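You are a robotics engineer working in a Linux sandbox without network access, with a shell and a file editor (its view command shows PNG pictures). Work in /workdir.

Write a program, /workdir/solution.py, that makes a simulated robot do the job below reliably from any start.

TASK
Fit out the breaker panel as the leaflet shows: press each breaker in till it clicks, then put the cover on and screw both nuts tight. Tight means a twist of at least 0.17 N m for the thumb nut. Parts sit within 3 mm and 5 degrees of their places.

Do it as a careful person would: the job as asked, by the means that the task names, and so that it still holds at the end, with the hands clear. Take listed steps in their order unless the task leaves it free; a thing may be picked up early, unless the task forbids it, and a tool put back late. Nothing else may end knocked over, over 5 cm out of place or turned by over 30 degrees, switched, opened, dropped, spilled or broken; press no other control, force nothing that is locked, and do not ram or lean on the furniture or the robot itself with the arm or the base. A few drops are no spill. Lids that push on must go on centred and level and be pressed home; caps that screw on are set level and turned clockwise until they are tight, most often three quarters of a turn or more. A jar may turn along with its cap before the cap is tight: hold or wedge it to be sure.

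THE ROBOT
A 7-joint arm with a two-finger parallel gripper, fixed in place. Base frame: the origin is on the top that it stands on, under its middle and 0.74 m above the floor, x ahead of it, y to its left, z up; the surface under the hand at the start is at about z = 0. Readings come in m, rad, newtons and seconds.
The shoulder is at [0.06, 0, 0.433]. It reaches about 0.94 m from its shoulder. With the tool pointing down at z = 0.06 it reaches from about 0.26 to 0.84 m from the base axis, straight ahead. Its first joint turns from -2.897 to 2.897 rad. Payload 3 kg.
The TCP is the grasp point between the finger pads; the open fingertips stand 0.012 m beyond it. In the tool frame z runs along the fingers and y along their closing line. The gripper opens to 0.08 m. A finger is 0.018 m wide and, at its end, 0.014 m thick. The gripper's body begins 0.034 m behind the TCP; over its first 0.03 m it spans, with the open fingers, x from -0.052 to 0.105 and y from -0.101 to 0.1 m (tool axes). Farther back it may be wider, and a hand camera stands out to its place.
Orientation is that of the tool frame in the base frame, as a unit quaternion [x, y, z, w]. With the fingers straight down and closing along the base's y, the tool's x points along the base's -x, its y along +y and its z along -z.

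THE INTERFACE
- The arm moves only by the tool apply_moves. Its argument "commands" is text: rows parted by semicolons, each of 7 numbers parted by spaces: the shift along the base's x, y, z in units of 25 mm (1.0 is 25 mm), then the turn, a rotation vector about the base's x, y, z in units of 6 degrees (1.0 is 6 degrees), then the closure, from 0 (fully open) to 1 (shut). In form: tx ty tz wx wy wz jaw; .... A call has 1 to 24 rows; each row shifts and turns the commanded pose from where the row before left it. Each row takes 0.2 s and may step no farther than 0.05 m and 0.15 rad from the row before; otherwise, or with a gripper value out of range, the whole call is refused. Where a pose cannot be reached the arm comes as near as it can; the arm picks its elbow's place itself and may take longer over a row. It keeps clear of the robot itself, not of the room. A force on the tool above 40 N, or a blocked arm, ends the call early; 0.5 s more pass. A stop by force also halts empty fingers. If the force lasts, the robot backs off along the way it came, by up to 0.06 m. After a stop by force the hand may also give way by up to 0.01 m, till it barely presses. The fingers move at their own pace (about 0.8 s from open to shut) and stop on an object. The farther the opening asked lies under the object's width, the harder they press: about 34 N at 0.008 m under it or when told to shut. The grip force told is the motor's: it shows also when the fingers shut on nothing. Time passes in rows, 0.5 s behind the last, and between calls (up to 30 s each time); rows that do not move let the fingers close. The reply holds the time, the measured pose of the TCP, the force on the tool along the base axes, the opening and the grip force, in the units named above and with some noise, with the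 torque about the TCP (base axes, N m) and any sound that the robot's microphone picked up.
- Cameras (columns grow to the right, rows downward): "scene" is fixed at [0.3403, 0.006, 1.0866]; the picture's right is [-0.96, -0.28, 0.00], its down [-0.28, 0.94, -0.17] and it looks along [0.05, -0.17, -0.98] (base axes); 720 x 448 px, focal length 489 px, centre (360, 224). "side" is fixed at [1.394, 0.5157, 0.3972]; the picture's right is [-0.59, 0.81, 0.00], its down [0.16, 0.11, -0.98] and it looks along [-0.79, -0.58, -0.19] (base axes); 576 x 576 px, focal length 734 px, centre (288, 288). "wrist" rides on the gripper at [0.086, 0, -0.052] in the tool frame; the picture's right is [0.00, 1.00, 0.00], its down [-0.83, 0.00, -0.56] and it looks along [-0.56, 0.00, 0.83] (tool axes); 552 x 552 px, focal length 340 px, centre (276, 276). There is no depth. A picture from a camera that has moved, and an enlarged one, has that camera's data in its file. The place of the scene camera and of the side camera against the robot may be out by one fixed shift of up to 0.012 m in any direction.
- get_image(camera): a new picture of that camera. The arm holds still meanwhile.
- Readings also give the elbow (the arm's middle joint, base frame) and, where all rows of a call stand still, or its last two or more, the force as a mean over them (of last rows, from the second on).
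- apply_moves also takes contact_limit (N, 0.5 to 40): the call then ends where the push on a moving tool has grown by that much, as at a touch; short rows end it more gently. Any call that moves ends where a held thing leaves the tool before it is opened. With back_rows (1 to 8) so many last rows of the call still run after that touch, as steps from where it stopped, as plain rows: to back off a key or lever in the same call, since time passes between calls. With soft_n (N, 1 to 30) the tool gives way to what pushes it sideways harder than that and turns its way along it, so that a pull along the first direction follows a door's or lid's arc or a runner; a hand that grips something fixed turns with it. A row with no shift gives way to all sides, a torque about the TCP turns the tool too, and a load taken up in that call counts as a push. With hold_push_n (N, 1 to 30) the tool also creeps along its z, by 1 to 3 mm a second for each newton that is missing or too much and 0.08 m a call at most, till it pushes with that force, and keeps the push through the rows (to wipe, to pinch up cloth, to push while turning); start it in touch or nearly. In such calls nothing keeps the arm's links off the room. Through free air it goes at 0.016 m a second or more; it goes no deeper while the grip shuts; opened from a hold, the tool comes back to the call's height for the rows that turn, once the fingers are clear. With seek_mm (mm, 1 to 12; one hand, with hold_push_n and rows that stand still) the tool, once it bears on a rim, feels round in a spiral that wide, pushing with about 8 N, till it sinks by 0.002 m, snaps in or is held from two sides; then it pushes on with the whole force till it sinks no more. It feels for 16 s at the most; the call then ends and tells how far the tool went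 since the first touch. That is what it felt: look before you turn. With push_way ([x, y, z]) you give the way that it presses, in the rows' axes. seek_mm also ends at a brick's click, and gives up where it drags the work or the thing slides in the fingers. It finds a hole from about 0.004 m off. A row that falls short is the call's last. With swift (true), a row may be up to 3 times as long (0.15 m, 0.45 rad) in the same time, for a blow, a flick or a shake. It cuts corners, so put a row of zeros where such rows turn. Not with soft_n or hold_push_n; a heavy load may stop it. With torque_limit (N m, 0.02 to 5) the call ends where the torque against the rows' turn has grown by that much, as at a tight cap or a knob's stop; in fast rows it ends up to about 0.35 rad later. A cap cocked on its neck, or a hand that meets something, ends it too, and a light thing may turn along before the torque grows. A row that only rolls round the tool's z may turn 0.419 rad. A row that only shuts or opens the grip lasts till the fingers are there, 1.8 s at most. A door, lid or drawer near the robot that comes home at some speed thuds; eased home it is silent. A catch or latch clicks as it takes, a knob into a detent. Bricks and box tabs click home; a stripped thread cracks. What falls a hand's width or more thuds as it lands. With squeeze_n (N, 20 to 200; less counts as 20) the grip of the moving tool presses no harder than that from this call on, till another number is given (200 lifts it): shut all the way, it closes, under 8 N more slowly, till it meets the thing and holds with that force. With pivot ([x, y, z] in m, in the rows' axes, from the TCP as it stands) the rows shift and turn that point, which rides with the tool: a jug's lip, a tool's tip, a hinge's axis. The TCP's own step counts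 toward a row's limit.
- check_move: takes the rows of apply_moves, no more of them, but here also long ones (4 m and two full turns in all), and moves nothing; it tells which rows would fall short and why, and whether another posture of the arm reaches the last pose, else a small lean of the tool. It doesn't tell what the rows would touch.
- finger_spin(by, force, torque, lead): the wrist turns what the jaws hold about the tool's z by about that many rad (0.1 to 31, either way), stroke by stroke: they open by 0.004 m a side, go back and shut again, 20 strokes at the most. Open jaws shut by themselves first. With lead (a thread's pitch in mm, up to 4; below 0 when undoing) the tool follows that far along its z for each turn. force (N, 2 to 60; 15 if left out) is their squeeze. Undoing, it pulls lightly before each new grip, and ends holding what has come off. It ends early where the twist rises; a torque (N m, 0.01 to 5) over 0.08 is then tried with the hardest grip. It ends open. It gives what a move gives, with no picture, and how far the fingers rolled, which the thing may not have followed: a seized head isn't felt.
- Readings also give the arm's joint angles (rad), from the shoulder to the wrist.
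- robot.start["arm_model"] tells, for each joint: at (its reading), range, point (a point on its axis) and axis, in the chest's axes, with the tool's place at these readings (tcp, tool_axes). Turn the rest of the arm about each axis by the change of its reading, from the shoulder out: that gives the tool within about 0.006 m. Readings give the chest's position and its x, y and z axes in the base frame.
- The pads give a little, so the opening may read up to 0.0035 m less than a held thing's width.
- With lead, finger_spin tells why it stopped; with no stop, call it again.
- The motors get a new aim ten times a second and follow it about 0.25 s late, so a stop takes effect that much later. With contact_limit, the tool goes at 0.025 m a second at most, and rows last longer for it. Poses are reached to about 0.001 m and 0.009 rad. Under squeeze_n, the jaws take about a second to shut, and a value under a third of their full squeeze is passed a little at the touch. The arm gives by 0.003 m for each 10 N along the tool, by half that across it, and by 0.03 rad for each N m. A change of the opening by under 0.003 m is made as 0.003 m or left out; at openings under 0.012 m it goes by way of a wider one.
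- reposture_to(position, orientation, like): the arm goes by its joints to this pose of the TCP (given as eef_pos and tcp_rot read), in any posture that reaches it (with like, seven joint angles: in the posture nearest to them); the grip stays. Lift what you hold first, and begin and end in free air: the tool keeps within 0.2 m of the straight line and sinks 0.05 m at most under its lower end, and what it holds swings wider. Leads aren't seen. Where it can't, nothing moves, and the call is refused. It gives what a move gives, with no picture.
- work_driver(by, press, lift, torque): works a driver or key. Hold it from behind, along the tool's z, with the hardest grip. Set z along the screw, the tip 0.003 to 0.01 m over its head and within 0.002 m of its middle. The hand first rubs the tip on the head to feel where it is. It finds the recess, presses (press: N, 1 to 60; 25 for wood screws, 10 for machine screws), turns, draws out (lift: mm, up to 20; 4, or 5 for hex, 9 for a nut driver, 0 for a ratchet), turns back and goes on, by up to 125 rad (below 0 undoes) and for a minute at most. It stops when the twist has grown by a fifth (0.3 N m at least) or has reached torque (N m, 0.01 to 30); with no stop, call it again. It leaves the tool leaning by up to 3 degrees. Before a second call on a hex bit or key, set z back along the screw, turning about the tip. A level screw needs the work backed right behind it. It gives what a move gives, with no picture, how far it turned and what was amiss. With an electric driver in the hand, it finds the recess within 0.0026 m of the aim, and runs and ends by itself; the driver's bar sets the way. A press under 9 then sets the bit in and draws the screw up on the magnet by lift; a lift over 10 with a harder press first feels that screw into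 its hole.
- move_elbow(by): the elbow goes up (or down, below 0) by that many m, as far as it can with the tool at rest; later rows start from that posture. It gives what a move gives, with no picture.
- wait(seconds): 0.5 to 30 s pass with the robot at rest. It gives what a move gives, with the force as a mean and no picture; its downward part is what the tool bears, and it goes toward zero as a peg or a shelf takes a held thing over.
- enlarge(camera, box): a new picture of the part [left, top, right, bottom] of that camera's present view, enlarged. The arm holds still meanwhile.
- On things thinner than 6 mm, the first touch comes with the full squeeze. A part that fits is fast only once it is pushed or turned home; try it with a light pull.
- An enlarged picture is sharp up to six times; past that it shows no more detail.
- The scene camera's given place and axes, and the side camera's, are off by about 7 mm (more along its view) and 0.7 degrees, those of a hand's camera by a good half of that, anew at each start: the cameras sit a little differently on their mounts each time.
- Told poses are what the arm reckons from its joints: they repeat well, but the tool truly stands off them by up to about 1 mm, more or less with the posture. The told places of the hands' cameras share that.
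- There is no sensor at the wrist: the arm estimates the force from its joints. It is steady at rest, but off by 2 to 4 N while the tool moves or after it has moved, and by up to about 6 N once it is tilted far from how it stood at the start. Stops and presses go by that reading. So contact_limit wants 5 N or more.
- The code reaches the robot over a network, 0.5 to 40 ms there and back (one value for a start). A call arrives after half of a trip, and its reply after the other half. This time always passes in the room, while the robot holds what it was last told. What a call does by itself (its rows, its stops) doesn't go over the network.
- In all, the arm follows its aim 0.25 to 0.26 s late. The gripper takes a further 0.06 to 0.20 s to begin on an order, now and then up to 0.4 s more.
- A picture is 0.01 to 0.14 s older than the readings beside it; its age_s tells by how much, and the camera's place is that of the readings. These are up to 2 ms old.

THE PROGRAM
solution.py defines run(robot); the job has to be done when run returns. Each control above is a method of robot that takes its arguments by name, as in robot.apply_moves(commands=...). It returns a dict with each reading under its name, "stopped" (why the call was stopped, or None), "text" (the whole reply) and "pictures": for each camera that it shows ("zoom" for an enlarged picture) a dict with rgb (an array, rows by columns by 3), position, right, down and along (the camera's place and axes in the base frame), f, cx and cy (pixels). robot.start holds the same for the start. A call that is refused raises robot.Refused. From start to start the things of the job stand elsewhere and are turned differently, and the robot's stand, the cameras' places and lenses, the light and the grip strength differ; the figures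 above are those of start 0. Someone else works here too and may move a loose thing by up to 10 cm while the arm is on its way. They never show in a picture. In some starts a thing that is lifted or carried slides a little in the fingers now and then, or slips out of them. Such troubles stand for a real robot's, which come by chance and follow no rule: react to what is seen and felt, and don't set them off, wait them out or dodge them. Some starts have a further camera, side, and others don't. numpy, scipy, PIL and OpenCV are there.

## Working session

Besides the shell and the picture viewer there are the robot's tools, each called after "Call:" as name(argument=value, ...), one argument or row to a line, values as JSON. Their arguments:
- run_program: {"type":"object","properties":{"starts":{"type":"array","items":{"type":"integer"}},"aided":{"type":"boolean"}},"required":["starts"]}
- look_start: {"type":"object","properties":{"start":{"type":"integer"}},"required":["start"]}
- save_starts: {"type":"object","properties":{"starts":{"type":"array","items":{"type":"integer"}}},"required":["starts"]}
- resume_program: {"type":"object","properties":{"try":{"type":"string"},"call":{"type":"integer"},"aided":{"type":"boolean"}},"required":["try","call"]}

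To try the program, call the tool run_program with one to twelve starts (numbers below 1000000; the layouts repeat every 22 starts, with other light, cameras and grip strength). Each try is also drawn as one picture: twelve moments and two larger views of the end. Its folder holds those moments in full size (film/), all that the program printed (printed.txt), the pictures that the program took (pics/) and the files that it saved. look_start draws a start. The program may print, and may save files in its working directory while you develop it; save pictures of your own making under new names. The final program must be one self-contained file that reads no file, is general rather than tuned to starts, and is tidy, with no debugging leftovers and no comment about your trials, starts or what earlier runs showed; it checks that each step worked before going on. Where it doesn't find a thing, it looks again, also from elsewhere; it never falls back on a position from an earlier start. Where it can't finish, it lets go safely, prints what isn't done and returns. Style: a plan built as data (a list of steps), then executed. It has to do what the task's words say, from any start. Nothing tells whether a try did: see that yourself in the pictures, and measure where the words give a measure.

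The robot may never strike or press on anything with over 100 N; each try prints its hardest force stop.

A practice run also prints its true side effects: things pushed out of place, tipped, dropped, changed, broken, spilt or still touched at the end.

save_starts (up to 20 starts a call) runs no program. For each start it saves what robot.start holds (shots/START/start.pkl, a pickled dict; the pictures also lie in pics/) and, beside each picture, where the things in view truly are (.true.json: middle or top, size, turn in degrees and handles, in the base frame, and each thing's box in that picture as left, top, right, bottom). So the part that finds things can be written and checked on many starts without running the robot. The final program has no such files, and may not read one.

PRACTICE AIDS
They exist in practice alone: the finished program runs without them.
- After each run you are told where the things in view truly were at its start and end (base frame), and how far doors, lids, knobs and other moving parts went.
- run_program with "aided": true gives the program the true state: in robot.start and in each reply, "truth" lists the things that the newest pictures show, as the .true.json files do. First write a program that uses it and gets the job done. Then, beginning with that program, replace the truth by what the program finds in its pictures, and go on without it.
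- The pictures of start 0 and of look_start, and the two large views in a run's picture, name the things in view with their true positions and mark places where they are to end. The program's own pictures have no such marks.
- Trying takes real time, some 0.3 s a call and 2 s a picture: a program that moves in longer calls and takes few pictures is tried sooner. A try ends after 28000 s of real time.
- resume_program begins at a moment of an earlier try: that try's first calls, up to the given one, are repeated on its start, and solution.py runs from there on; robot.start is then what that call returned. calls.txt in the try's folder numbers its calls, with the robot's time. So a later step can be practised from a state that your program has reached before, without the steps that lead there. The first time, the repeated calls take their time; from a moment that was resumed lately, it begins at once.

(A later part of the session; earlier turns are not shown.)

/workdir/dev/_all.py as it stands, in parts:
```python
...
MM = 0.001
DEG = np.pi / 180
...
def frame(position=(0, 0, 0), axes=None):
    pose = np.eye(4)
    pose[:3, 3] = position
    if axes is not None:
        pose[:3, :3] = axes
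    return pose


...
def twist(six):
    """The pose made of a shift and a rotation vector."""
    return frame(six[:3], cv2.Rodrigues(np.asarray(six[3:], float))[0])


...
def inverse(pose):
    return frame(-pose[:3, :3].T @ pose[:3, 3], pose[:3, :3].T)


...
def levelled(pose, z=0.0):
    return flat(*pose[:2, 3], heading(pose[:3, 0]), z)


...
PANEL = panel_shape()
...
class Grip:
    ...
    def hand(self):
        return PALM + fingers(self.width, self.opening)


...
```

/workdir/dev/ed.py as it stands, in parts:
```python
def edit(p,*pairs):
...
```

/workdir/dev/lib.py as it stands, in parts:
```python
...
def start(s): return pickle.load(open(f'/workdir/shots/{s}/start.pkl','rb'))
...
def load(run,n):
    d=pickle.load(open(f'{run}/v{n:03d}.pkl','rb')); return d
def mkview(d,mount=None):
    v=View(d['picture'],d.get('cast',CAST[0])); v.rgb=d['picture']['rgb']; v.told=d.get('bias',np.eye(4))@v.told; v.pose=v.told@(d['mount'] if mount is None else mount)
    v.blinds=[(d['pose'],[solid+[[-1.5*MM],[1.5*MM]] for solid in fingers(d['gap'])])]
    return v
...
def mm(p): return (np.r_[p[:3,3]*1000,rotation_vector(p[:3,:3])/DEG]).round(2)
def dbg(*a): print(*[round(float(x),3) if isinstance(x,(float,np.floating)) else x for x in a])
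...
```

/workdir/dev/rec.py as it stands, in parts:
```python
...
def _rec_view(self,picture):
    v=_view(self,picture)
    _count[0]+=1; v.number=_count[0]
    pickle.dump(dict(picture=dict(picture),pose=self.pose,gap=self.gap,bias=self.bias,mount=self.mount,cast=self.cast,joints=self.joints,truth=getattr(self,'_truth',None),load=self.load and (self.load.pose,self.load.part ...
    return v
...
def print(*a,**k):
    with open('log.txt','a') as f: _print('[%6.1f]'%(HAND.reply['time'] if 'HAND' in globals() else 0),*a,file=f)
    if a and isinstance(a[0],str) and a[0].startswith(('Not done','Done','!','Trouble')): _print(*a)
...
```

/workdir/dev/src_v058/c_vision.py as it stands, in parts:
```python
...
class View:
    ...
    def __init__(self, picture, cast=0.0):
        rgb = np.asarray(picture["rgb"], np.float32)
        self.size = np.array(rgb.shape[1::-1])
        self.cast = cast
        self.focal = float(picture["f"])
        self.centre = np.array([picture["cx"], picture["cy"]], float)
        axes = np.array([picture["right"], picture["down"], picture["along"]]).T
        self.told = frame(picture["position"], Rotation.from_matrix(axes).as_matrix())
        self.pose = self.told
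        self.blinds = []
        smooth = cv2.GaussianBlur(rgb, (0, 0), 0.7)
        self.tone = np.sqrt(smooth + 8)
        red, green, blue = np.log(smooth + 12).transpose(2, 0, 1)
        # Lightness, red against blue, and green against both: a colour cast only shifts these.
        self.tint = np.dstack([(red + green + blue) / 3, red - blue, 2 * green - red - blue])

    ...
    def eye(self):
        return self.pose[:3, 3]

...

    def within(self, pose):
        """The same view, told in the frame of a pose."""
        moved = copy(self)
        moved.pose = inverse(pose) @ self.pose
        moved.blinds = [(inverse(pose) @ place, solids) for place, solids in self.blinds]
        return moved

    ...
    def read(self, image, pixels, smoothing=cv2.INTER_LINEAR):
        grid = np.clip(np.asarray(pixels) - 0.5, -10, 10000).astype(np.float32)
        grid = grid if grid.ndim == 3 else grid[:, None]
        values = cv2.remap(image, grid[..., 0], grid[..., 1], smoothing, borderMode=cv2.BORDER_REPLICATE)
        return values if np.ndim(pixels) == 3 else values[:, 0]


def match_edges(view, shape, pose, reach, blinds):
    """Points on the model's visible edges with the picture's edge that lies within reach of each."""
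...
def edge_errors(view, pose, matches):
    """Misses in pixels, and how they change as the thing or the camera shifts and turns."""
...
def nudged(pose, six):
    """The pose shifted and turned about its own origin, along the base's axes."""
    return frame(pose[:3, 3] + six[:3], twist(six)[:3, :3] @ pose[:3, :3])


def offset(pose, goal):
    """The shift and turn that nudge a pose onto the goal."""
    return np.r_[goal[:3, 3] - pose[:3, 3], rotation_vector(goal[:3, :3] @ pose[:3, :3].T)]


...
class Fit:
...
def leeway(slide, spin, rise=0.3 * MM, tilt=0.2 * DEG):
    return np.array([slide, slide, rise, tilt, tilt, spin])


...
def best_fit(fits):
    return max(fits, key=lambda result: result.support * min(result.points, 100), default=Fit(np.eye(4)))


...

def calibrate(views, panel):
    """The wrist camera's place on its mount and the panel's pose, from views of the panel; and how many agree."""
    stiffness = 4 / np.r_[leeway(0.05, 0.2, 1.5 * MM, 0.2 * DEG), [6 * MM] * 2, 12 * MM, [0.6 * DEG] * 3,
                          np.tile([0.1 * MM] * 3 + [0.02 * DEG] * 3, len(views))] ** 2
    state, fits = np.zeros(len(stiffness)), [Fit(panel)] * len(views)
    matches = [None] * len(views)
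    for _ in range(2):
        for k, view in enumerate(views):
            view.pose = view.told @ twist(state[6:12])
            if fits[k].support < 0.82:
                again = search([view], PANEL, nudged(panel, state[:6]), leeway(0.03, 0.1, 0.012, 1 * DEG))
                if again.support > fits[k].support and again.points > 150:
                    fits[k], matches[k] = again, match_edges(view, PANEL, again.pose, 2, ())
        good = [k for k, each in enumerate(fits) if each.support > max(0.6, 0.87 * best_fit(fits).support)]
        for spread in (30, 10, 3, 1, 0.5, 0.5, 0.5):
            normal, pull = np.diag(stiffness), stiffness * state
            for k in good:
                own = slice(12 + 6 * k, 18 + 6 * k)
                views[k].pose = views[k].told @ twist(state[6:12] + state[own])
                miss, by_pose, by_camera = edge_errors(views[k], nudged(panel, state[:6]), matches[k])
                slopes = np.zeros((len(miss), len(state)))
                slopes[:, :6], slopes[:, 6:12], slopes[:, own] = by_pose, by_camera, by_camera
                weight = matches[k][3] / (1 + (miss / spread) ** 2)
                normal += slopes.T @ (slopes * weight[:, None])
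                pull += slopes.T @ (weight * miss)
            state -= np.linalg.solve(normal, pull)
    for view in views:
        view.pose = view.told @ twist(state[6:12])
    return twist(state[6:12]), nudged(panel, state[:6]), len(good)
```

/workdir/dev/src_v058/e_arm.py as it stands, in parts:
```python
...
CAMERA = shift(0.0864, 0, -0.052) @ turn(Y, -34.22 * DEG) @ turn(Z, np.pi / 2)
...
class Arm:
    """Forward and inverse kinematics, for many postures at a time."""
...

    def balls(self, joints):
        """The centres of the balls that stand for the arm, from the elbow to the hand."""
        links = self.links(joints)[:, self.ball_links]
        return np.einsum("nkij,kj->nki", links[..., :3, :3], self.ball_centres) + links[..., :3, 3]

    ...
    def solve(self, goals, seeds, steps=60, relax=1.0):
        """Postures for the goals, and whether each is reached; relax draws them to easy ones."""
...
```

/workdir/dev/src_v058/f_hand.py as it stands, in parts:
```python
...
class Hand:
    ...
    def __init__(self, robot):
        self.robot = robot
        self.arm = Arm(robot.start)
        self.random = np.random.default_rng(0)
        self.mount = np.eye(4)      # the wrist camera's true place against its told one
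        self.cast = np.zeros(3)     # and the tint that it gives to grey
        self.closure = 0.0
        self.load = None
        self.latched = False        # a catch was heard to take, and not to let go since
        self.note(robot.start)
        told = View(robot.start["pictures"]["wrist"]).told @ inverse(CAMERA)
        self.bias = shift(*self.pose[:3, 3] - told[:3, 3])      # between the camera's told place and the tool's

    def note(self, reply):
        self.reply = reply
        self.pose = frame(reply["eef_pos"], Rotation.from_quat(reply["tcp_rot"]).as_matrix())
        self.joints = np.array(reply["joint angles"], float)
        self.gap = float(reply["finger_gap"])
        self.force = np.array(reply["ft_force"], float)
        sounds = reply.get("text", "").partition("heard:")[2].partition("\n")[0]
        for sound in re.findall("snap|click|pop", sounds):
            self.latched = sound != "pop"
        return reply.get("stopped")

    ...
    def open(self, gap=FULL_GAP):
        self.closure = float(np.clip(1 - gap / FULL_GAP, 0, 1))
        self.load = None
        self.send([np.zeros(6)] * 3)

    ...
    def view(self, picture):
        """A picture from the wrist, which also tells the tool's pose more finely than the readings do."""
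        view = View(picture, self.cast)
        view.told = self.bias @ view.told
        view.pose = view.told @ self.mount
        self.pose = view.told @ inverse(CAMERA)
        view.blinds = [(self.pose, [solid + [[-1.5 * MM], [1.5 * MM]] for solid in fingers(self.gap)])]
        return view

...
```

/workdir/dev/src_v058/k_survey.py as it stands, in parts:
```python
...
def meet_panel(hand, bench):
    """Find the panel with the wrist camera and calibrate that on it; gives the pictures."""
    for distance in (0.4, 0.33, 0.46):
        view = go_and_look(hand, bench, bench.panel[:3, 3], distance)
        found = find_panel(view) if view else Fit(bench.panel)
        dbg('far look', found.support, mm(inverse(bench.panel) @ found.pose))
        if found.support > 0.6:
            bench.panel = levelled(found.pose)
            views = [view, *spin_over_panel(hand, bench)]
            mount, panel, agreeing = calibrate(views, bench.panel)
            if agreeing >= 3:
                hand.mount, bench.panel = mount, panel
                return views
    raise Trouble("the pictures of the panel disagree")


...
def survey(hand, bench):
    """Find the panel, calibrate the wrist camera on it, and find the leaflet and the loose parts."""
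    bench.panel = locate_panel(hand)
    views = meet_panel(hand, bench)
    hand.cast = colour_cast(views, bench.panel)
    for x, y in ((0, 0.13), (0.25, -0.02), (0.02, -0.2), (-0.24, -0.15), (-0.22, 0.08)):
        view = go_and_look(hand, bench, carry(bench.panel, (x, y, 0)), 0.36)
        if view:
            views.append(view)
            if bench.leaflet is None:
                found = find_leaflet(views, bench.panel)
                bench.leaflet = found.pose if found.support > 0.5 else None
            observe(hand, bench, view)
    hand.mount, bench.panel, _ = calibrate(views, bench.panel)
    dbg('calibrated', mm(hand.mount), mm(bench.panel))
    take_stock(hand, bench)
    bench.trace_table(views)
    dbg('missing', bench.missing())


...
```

```bash
cd /workdir && grep -n "mount" src/*.py && python3 - <<'E'
exec(open('dev/ed.py').read())
edit('c_vision.py',(('def calibrate(views, panel):',None),'''def calibrate(views, panel):
    """The errors of the wrist camera's mount and of the joints, the panel's pose, and how many views of it agree."""
    stiffness = 4 / np.r_[leeway(0.05, 0.2, 1.5 * MM, PT * DEG), [6 * MM] * 2, 12 * MM, [0.6 * DEG] * 3, [PJ * DEG] * 7,
                          np.tile([PO * 0.1 * MM] * 3 + [PO * 0.02 * DEG] * 3, len(views))] ** 2
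    state, fits, matches = np.zeros(len(stiffness)), [Fit(panel)] * len(views), [None] * len(views)
    errors = state[6:19]
    for _ in range(2):
        for k, view in enumerate(views):
            view.correct(errors)
            if fits[k].support < 0.82:
                again = search([view], PANEL, nudged(panel, state[:6]), leeway(0.03, 0.1, 0.012, 1 * DEG))
                if again.support > fits[k].support and again.points > 150:
                    fits[k], matches[k] = again, match_edges(view, PANEL, again.pose, 2, ())
        good = [k for k, each in enumerate(fits) if each.support > max(0.6, 0.87 * best_fit(fits).support)]
        for spread in (30, 10, 3, 1, 0.5, 0.5, 0.5):
            normal, pull = np.diag(stiffness), stiffness * state
            for k in good:
                view, own = views[k], slice(19 + 6 * k, 25 + 6 * k)
                view.pose = view.told @ twist(view.levers @ errors + state[own])
                miss, by_pose, by_camera = edge_errors(view, nudged(panel, state[:6]), matches[k])
                slopes = np.zeros((len(miss), len(state)))
                slopes[:, :6], slopes[:, 6:19], slopes[:, own] = by_pose, by_camera @ view.levers, by_camera
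                weight = matches[k][3] / (1 + (miss / spread) ** 2)
                normal += slopes.T @ (slopes * weight[:, None])
                pull += slopes.T @ (weight * miss)
            state -= np.linalg.solve(normal, pull)
    for view in views:
        view.correct(errors)
    return errors, nudged(panel, state[:6]), len(good)


'''),('''        self.pose = self.told
        self.blinds = []
''','''        self.pose = self.told
        self.levers = None      # how errors of the camera's mount and of the arm's joints shift and turn it
        self.blinds = []
'''),('''    def within(self, pose):''','''    def correct(self, errors):
        self.pose = self.told @ twist(self.levers @ errors)

    def within(self, pose):'''))
edit('e_arm.py',('''    def balls(self, joints):''','''    def levers(self, joints, pose):
        """How a pose that rides on the tool shifts and turns, along its own axes, as each joint turns."""
        links = inverse(pose) @ self.links(joints)[0]
        axes = np.einsum("kij,kj->ki", links[:, :3, :3], self.axes)
        points = np.einsum("kij,kj->ki", links[:, :3, :3], self.points) + links[:, :3, 3]
        return np.hstack([np.cross(points, axes), axes]).T

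    def balls(self, joints):'''))
edit('f_hand.py',('''        self.mount = np.eye(4)      # the wrist camera's true place against its told one
        self.cast = np.zeros(3)     # and the tint that it gives to grey
''','''        self.errors = np.zeros(13)  # six in the wrist camera's told place, and one in each joint's reading
        self.cast = np.zeros(3)     # the tint that the wrist camera gives to grey
'''),('''        self.pose = frame(reply["eef_pos"], Rotation.from_quat(reply["tcp_rot"]).as_matrix())
        self.joints = np.array(reply["joint angles"], float)
''','''        self.joints = np.array(reply["joint angles"], float)
        self.reckon(frame(reply["eef_pos"], Rotation.from_quat(reply["tcp_rot"]).as_matrix()))
'''),('''    def note(self, reply):''','''    def reckon(self, told):
        """Work out the tool's true pose from its told one."""
        self.pose = told @ twist(self.arm.levers(self.joints, told) @ self.errors[6:])

    def note(self, reply):'''),('''        view.pose = view.told @ self.mount
        self.pose = view.told @ inverse(CAMERA)
''','''        view.levers = np.hstack([np.eye(6), self.arm.levers(self.joints, view.told)])
        view.correct(self.errors)
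        self.reckon(view.told @ inverse(CAMERA))
'''))
edit('k_survey.py',('''            mount, panel, agreeing = calibrate(views, bench.panel)''','''            errors, panel, agreeing = calibrate(views, bench.panel)'''),
('hand.mount, bench.panel = mount, panel','hand.errors, bench.panel = errors, panel'),
('hand.mount, bench.panel, _ = calibrate','hand.errors, bench.panel, _ = calibrate'),
("dbg('calibrated', mm(hand.mount), mm(bench.panel))","dbg('calibrated', _, mm(twist(hand.errors[:6])), (hand.errors[6:] / DEG).round(2), mm(bench.panel))"))
E
sed -i 's/mount=self.mount,/mount=inverse(v.told)@v.pose,errors=self.errors,/' dev/rec.py
tail -c 200 src/c_vision.py | cat -A | tail -5
cat > dev/t_62.py <<'E'
exec(open('dev/lib.py').read())
import sys
np.set_printoptions(precision=2,suppress=True,linewidth=220)
D={int(f[6:-4]):pickle.load(open(f,'rb')) for f in glob.glob('dev/o_*.pkl')}
d=load('runs/059_start62',45); D[62]=(pickle.load(open('dev/o62.pkl','rb')),d['bench'][0],d['mount'])
class R: pass
r=R(); r.start=start(18); arm=Arm(r.start)
_search=search; memo={}
def search(views,*a,**k):
    key=id(views[0])
    if key not in memo or memo[key].support<.82: memo[key]=_search(views,*a,**k)
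    return memo[key]
SET=[(.2,1e-4,1),(.2,.3,1),(.2,.15,1),(.05,.3,1),(.05,.15,1),(.05,.3,3),(.05,.15,3)]
print(SET)
for s,(out,P,mount) in sorted(D.items())[int(sys.argv[1])::2]:
    if len(out)<14: continue
    run=glob.glob('runs/04[34]_start%d'%s)[0] if s!=62 else 'runs/059_start62'
    ds=[d for d in (load(run,n) for n in range(1,40)) if d['picture']['f']<400][:10]
    V=[]; memo.clear()
    for d in ds:
        v=mkview(d); v.levers=np.hstack([np.eye(6),arm.levers(d['joints'],v.told)]); V.append(v)
    line=[]
    for PT,PJ,PO in SET:
        e,Pn,g=calibrate(V,levelled(P))
        f=np.array([np.linalg.norm(offset(Pn,told@twist(np.hstack([np.eye(6),arm.levers(q,told)])@e)@c)[:3]) for n,told,c,q in out])/MM
        line.append('%.2f/%.2f'%(np.sqrt((np.sort(f)[:-1]**2).mean()),np.sort(f)[-2]))
        if (PT,PJ,PO)==SET[3]: ee=e
    print(s,g,' '.join(line),ee[7:12]/DEG,flush=True)
E
(OMP_NUM_THREADS=1 python3 dev/t_62.py 0 & OMP_NUM_THREADS=1 python3 dev/t_62.py 1; wait)
```

```text
src/c_vision.py:198:    """The wrist camera's place on its mount and the panel's pose, from views of the panel; and how many agree."""
src/f_hand.py:24:        self.mount = np.eye(4)      # the wrist camera's true place against its told one
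src/f_hand.py:183:        view.pose = view.told @ self.mount
src/k_survey.py:97:            mount, panel, agreeing = calibrate(views, bench.panel)
src/k_survey.py:99:                hand.mount, bench.panel = mount, panel
src/k_survey.py:122:    hand.mount, bench.panel, _ = calibrate(views, bench.panel)
src/k_survey.py:123:    dbg('calibrated', mm(hand.mount), mm(bench.panel))
    for view in views:$
        view.correct(errors)$
    return errors, nudged(panel, state[:6]), len(good)$
$
$
[(0.2, 0.0001, 1), (0.2, 0.3, 1), (0.2, 0.15, 1), (0.05, 0.3, 1), (0.05, 0.15, 1), (0.05, 0.3, 3), (0.05, 0.15, 3)]
35 10 0.38/0.66 0.38/0.60 0.37/0.63 0.37/0.64 0.37/0.64 0.42/0.68 0.40/0.65 [-0.06  0.01  0.02 -0.09  0.04]
37 10 0.66/1.44 0.69/1.35 0.67/1.37 0.68/1.33 0.65/1.33 0.54/1.35 0.53/1.36 [ 0.07  0.09 -0.1   0.03  0.18]
[(0.2, 0.0001, 1), (0.2, 0.3, 1), (0.2, 0.15, 1), (0.05, 0.3, 1), (0.05, 0.15, 1), (0.05, 0.3, 3), (0.05, 0.15, 3)]
36 9 0.41/0.93 2.12/5.56 1.26/3.22 2.09/5.52 1.25/3.21 2.55/6.43 1.69/3.94 [ 0.07  0.99  0.06  0.04 -0.19]
39 10 0.47/1.28 0.68/1.95 0.58/1.50 0.66/1.91 0.56/1.45 0.59/1.51 0.53/1.24 [ 0.01  0.22  0.01  0.06 -0.04]
41 10 0.33/0.59 0.35/0.52 0.31/0.49 0.36/0.59 0.31/0.49 0.31/0.49 0.30/0.47 [-0.01  0.15  0.03  0.01  0.01]
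43 10 0.78/1.61 0.36/1.04 0.38/0.97 0.37/0.98 0.39/0.97 0.45/1.07 0.53/1.27 [-0.11 -0.13  0.13 -0.13 -0.24]
45 10 0.34/0.90 0.34/0.73 0.34/0.74 0.34/0.76 0.34/0.76 0.36/0.82 0.35/0.80 [ 0.02 -0.01  0.01  0.04  0.03]
38 9 0.49/1.44 0.46/1.32 0.47/1.37 0.44/1.29 0.45/1.32 0.42/1.20 0.43/1.25 [ 0.03 -0.06 -0.08 -0.02  0.  ]
47 8 0.28/0.43 0.25/0.36 0.25/0.37 0.24/0.35 0.24/0.35 0.29/0.47 0.29/0.48 [ 0.09  0.04 -0.08  0.    0.07]
49 10 0.38/0.81 0.36/0.88 0.35/0.85 0.36/0.90 0.35/0.86 0.35/0.83 0.34/0.75 [-0.05  0.01  0.03 -0.06 -0.04]
40 8 0.49/0.95 0.55/1.13 0.52/1.01 0.57/1.28 0.55/1.15 0.56/1.27 0.53/1.08 [ 0.09  0.03 -0.07  0.02  0.01]
51 10 0.53/0.91 0.89/1.75 0.63/1.23 0.91/1.77 0.64/1.24 1.10/1.67 0.83/1.13 [ 0.04  0.05  0.22 -0.   -0.37]
44 9 0.54/1.28 0.48/1.14 0.45/1.00 0.46/1.02 0.45/0.97 0.43/0.94 0.43/0.95 [ 0.02 -0.08 -0.05  0.04  0.07]
46 10 0.26/0.53 0.27/0.62 0.27/0.61 0.35/0.67 0.31/0.64 0.30/0.57 0.29/0.55 [-0.07  0.    0.03 -0.01 -0.  ]
48 10 0.64/1.41 0.88/2.27 0.78/1.95 0.83/2.07 0.76/1.86 0.64/1.50 0.63/1.46 [-0.15 -0.05 -0.02  0.05  0.14]
54 10 0.47/1.07 0.56/1.65 0.45/1.10 0.55/1.64 0.44/1.11 1.33/4.04 0.99/3.02 [ 0.11  0.18  0.01 -0.09 -0.08]
50 10 0.62/1.54 0.74/1.83 0.66/1.76 0.74/1.87 0.67/1.78 0.58/1.64 0.55/1.56 [-0.08 -0.29 -0.04  0.09  0.03]
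62 10 3.05/6.14 0.52/1.28 0.86/1.62 0.56/1.21 0.85/1.63 0.68/1.21 1.21/2.42 [-0.2  -0.08  0.15  0.23 -0.36]
52 10 0.58/1.20 0.54/1.03 0.54/1.03 0.55/1.04 0.54/1.04 0.49/1.10 0.49/1.13 [-0.13  0.09  0.07 -0.11 -0.02]
55 10 0.28/0.55 0.59/0.99 0.51/0.83 0.59/0.99 0.52/0.85 0.99/1.67 0.81/1.27 [ 0.03  0.02  0.01 -0.06 -0.05]
```

```bash
cd /workdir && ls && ls dev | head -100 && diff -r src dev/src_v058 | head -300
```

```text
dev
pics
runs
shots
solution.py
src
start0
v
_all.py
build.py
cal.pkl
e1.py
e10.py
e11.py
e12.py
e13.py
e14.py
e15.py
e16.py
e2.py
e3.py
e4.py
e5.py
e6.py
e7.py
e8.py
e9.py
ed.py
edge0.py
edges.pkl
exlib.py
exp2.py
fitgeo.py
fitgeo2.py
fitgeo3.py
lib.py
lint.py
mkworlds.py
mont.py
mount0.npy
o62.pkl
o_35.pkl
o_36.pkl
o_37.pkl
o_38.pkl
o_39.pkl
o_40.pkl
o_41.pkl
o_42.pkl
o_43.pkl
o_44.pkl
o_45.pkl
o_46.pkl
o_47.pkl
o_48.pkl
o_49.pkl
o_50.pkl
o_51.pkl
o_52.pkl
o_54.pkl
o_55.pkl
panels.pkl
rec.py
resume.py
rows.pkl
src_v021
src_v025
src_v028
src_v029
src_v033
src_v036
src_v040
src_v043
src_v058
stuck
sumlog.py
surveys.pkl
t.py
t_19.py
t_21.py
t_53.py
t_54.py
t_55.py
t_56.py
t_57.py
t_58.py
t_59.py
t_60.py
t_61.py
t_62.py
t_any.py
t_arm.py
t_body.py
t_box.py
t_cal.py
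t_cg.py
t_col.py
t_collar.py
t_collar2.py
t_collar3.py
t_conf.py
t_cov.py
t_det.py
t_drops.py
t_hand.py
t_leaf.py
t_leaf2.py
t_nb.py
diff -r src/c_vision.py dev/src_v058/c_vision.py
31d30
<         self.levers = None      # how errors of the camera's mount and of the arm's joints shift and turn it
53,55d51
<     def correct(self, errors):
<         self.pose = self.told @ twist(self.levers @ errors)
< 
202,206c198,202
<     """The errors of the wrist camera's mount and of the joints, the panel's pose, and how many views of it agree."""
<     stiffness = 4 / np.r_[leeway(0.05, 0.2, 1.5 * MM, PT * DEG), [6 * MM] * 2, 12 * MM, [0.6 * DEG] * 3, [PJ * DEG] * 7,
<                           np.tile([PO * 0.1 * MM] * 3 + [PO * 0.02 * DEG] * 3, len(views))] ** 2
<     state, fits, matches = np.zeros(len(stiffness)), [Fit(panel)] * len(views), [None] * len(views)
<     errors = state[6:19]
---
>     """The wrist camera's place on its mount and the panel's pose, from views of the panel; and how many agree."""
>     stiffness = 4 / np.r_[leeway(0.05, 0.2, 1.5 * MM, 0.2 * DEG), [6 * MM] * 2, 12 * MM, [0.6 * DEG] * 3,
>                           np.tile([0.1 * MM] * 3 + [0.02 * DEG] * 3, len(views))] ** 2
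>     state, fits = np.zeros(len(stiffness)), [Fit(panel)] * len(views)
>     matches = [None] * len(views)
209c205
<             view.correct(errors)
---
>             view.pose = view.told @ twist(state[6:12])
218,220c214,216
<                 view, own = views[k], slice(19 + 6 * k, 25 + 6 * k)
<                 view.pose = view.told @ twist(view.levers @ errors + state[own])
<                 miss, by_pose, by_camera = edge_errors(view, nudged(panel, state[:6]), matches[k])
---
>                 own = slice(12 + 6 * k, 18 + 6 * k)
>                 views[k].pose = views[k].told @ twist(state[6:12] + state[own])
>                 miss, by_pose, by_camera = edge_errors(views[k], nudged(panel, state[:6]), matches[k])
222c218
<                 slopes[:, :6], slopes[:, 6:19], slopes[:, own] = by_pose, by_camera @ view.levers, by_camera
---
>                 slopes[:, :6], slopes[:, 6:12], slopes[:, own] = by_pose, by_camera, by_camera
228,229c224,225
<         view.correct(errors)
<     return errors, nudged(panel, state[:6]), len(good)
---
>         view.pose = view.told @ twist(state[6:12])
>     return twist(state[6:12]), nudged(panel, state[:6]), len(good)
diff -r src/e_arm.py dev/src_v058/e_arm.py
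105,111d104
<     def levers(self, joints, pose):
<         """How a pose that rides on the tool shifts and turns, along its own axes, as each joint turns."""
<         links = inverse(pose) @ self.links(joints)[0]
<         axes = np.einsum("kij,kj->ki", links[:, :3, :3], self.axes)
<         points = np.einsum("kij,kj->ki", links[:, :3, :3], self.points) + links[:, :3, 3]
<         return np.hstack([np.cross(points, axes), axes]).T
< 
diff -r src/f_hand.py dev/src_v058/f_hand.py
24,25c24,25
<         self.errors = np.zeros(13)  # six in the wrist camera's told place, and one in each joint's reading
<         self.cast = np.zeros(3)     # the tint that the wrist camera gives to grey
---
>         self.mount = np.eye(4)      # the wrist camera's true place against its told one
>         self.cast = np.zeros(3)     # and the tint that it gives to grey
33,36d32
<     def reckon(self, told):
<         """Work out the tool's true pose from its told one."""
<         self.pose = told @ twist(self.arm.levers(self.joints, told) @ self.errors[6:])
< 
38a35
>         self.pose = frame(reply["eef_pos"], Rotation.from_quat(reply["tcp_rot"]).as_matrix())
40d36
<         self.reckon(frame(reply["eef_pos"], Rotation.from_quat(reply["tcp_rot"]).as_matrix()))
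187,189c183,184
<         view.levers = np.hstack([np.eye(6), self.arm.levers(self.joints, view.told)])
<         view.correct(self.errors)
<         self.reckon(view.told @ inverse(CAMERA))
---
>         view.pose = view.told @ self.mount
>         self.pose = view.told @ inverse(CAMERA)
diff -r src/k_survey.py dev/src_v058/k_survey.py
97c97
<             errors, panel, agreeing = calibrate(views, bench.panel)
---
>             mount, panel, agreeing = calibrate(views, bench.panel)
99c99
<                 hand.errors, bench.panel = errors, panel
---
>                 hand.mount, bench.panel = mount, panel
122,123c122,123
<     hand.errors, bench.panel, _ = calibrate(views, bench.panel)
<     dbg('calibrated', _, mm(twist(hand.errors[:6])), (hand.errors[6:] / DEG).round(2), mm(bench.panel))
---
>     hand.mount, bench.panel, _ = calibrate(views, bench.panel)
>     dbg('calibrated', mm(hand.mount), mm(bench.panel))
```

```bash
cd /workdir && cat dev/t_62.py && cat dev/build.py && cat dev/rec.py
```

```text
exec(open('dev/lib.py').read())
import sys
np.set_printoptions(precision=2,suppress=True,linewidth=220)
D={int(f[6:-4]):pickle.load(open(f,'rb')) for f in glob.glob('dev/o_*.pkl')}
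d=load('runs/059_start62',45); D[62]=(pickle.load(open('dev/o62.pkl','rb')),d['bench'][0],d['mount'])
class R: pass
r=R(); r.start=start(18); arm=Arm(r.start)
_search=search; memo={}
def search(views,*a,**k):
    key=id(views[0])
    if key not in memo or memo[key].support<.82: memo[key]=_search(views,*a,**k)
    return memo[key]
SET=[(.2,1e-4,1),(.2,.3,1),(.2,.15,1),(.05,.3,1),(.05,.15,1),(.05,.3,3),(.05,.15,3)]
print(SET)
for s,(out,P,mount) in sorted(D.items())[int(sys.argv[1])::2]:
    if len(out)<14: continue
    run=glob.glob('runs/04[34]_start%d'%s)[0] if s!=62 else 'runs/059_start62'
    ds=[d for d in (load(run,n) for n in range(1,40)) if d['picture']['f']<400][:10]
    V=[]; memo.clear()
    for d in ds:
        v=mkview(d); v.levers=np.hstack([np.eye(6),arm.levers(d['joints'],v.told)]); V.append(v)
    line=[]
    for PT,PJ,PO in SET:
        e,Pn,g=calibrate(V,levelled(P))
        f=np.array([np.linalg.norm(offset(Pn,told@twist(np.hstack([np.eye(6),arm.levers(q,told)])@e)@c)[:3]) for n,told,c,q in out])/MM
        line.append('%.2f/%.2f'%(np.sqrt((np.sort(f)[:-1]**2).mean()),np.sort(f)[-2]))
        if (PT,PJ,PO)==SET[3]: ee=e
    print(s,g,' '.join(line),ee[7:12]/DEG,flush=True)
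import sys,glob,re
src=''.join(open(f).read() for f in sorted(glob.glob('/workdir/src/*.py')))
if len(sys.argv)>1:
    src+='\n\n'+open('/workdir/dev/rec.py').read()
    for f in sys.argv[1:]:
        if f!='rec': src+='\n\n'+open(f).read()
else:
    src=''.join(l for l in src.splitlines(True) if not l.lstrip().startswith('dbg('))
open('/workdir/solution.py','w').write(src.rstrip()+'\n')
compile(src,'solution.py','exec')
import pickle, time
np.set_printoptions(precision=4,suppress=True,linewidth=200)
_view=Hand.view
_count=[0]
def _rec_view(self,picture):
    v=_view(self,picture)
    _count[0]+=1; v.number=_count[0]
    pickle.dump(dict(picture=dict(picture),pose=self.pose,gap=self.gap,bias=self.bias,mount=inverse(v.told)@v.pose,errors=self.errors,cast=self.cast,joints=self.joints,truth=getattr(self,'_truth',None),load=self.load and (self.load.pose,self.load.part.kind,self.load.taken.grip.width),bench=getattr(self,'_bench',None) and (self._bench.panel,self._bench.leaflet,[(p.kind,p.pose,p.fitted) for p in self._bench.parts])),open('v%03d.pkl'%_count[0],'wb'))
    return v
Hand.view=_rec_view
class _Spy:
    def __init__(s,robot,hand): s._r=robot; s._h=hand
    def __getattr__(s,n):
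        a=getattr(s._r,n)
        if n in('start','Refused'): return a
        def f(**k):
            r=a(**k)
            if 'truth' in r and n in('get_image','enlarge'): s._h._truth=r['truth']
            t=r.get('text','')
            extra=[l for l in t.split('\n') if not l.startswith(('time:','eef_pos','tcp_rot','ft_force','moment','finger_gap','gripper_force','joint angles','elbow','chest','joints allow','mean force','stops so far')) and l.strip()]
            if n not in('get_image','enlarge','check_move') and (extra or r.get('stopped')): print('   [%s t=%.1f]'%(n,r.get('time',0)),' | '.join(extra),'STOPPED' if r.get('stopped') else '',r.get('ft_force'))
            return r
        return f
_init=Hand.__init__
def _rec_init(self,robot):
    _init(self,robot); self.robot=_Spy(robot,self); globals()['HAND']=self
Hand.__init__=_rec_init
_binit=Bench.__init__
def _rec_binit(self):
    _binit(self)
    if 'HAND' in globals(): HAND._bench=self
Bench.__init__=_rec_binit
_print=print
def print(*a,**k):
    with open('log.txt','a') as f: _print('[%6.1f]'%(HAND.reply['time'] if 'HAND' in globals() else 0),*a,file=f)
    if a and isinstance(a[0],str) and a[0].startswith(('Not done','Done','!','Trouble')): _print(*a)
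def mm(p): return (np.r_[p[:3,3]*1000,rotation_vector(p[:3,:3])/DEG]).round(2)
def dbg(*a): print(*[round(float(x),3) if isinstance(x,(float,np.floating)) else x for x in a])
```

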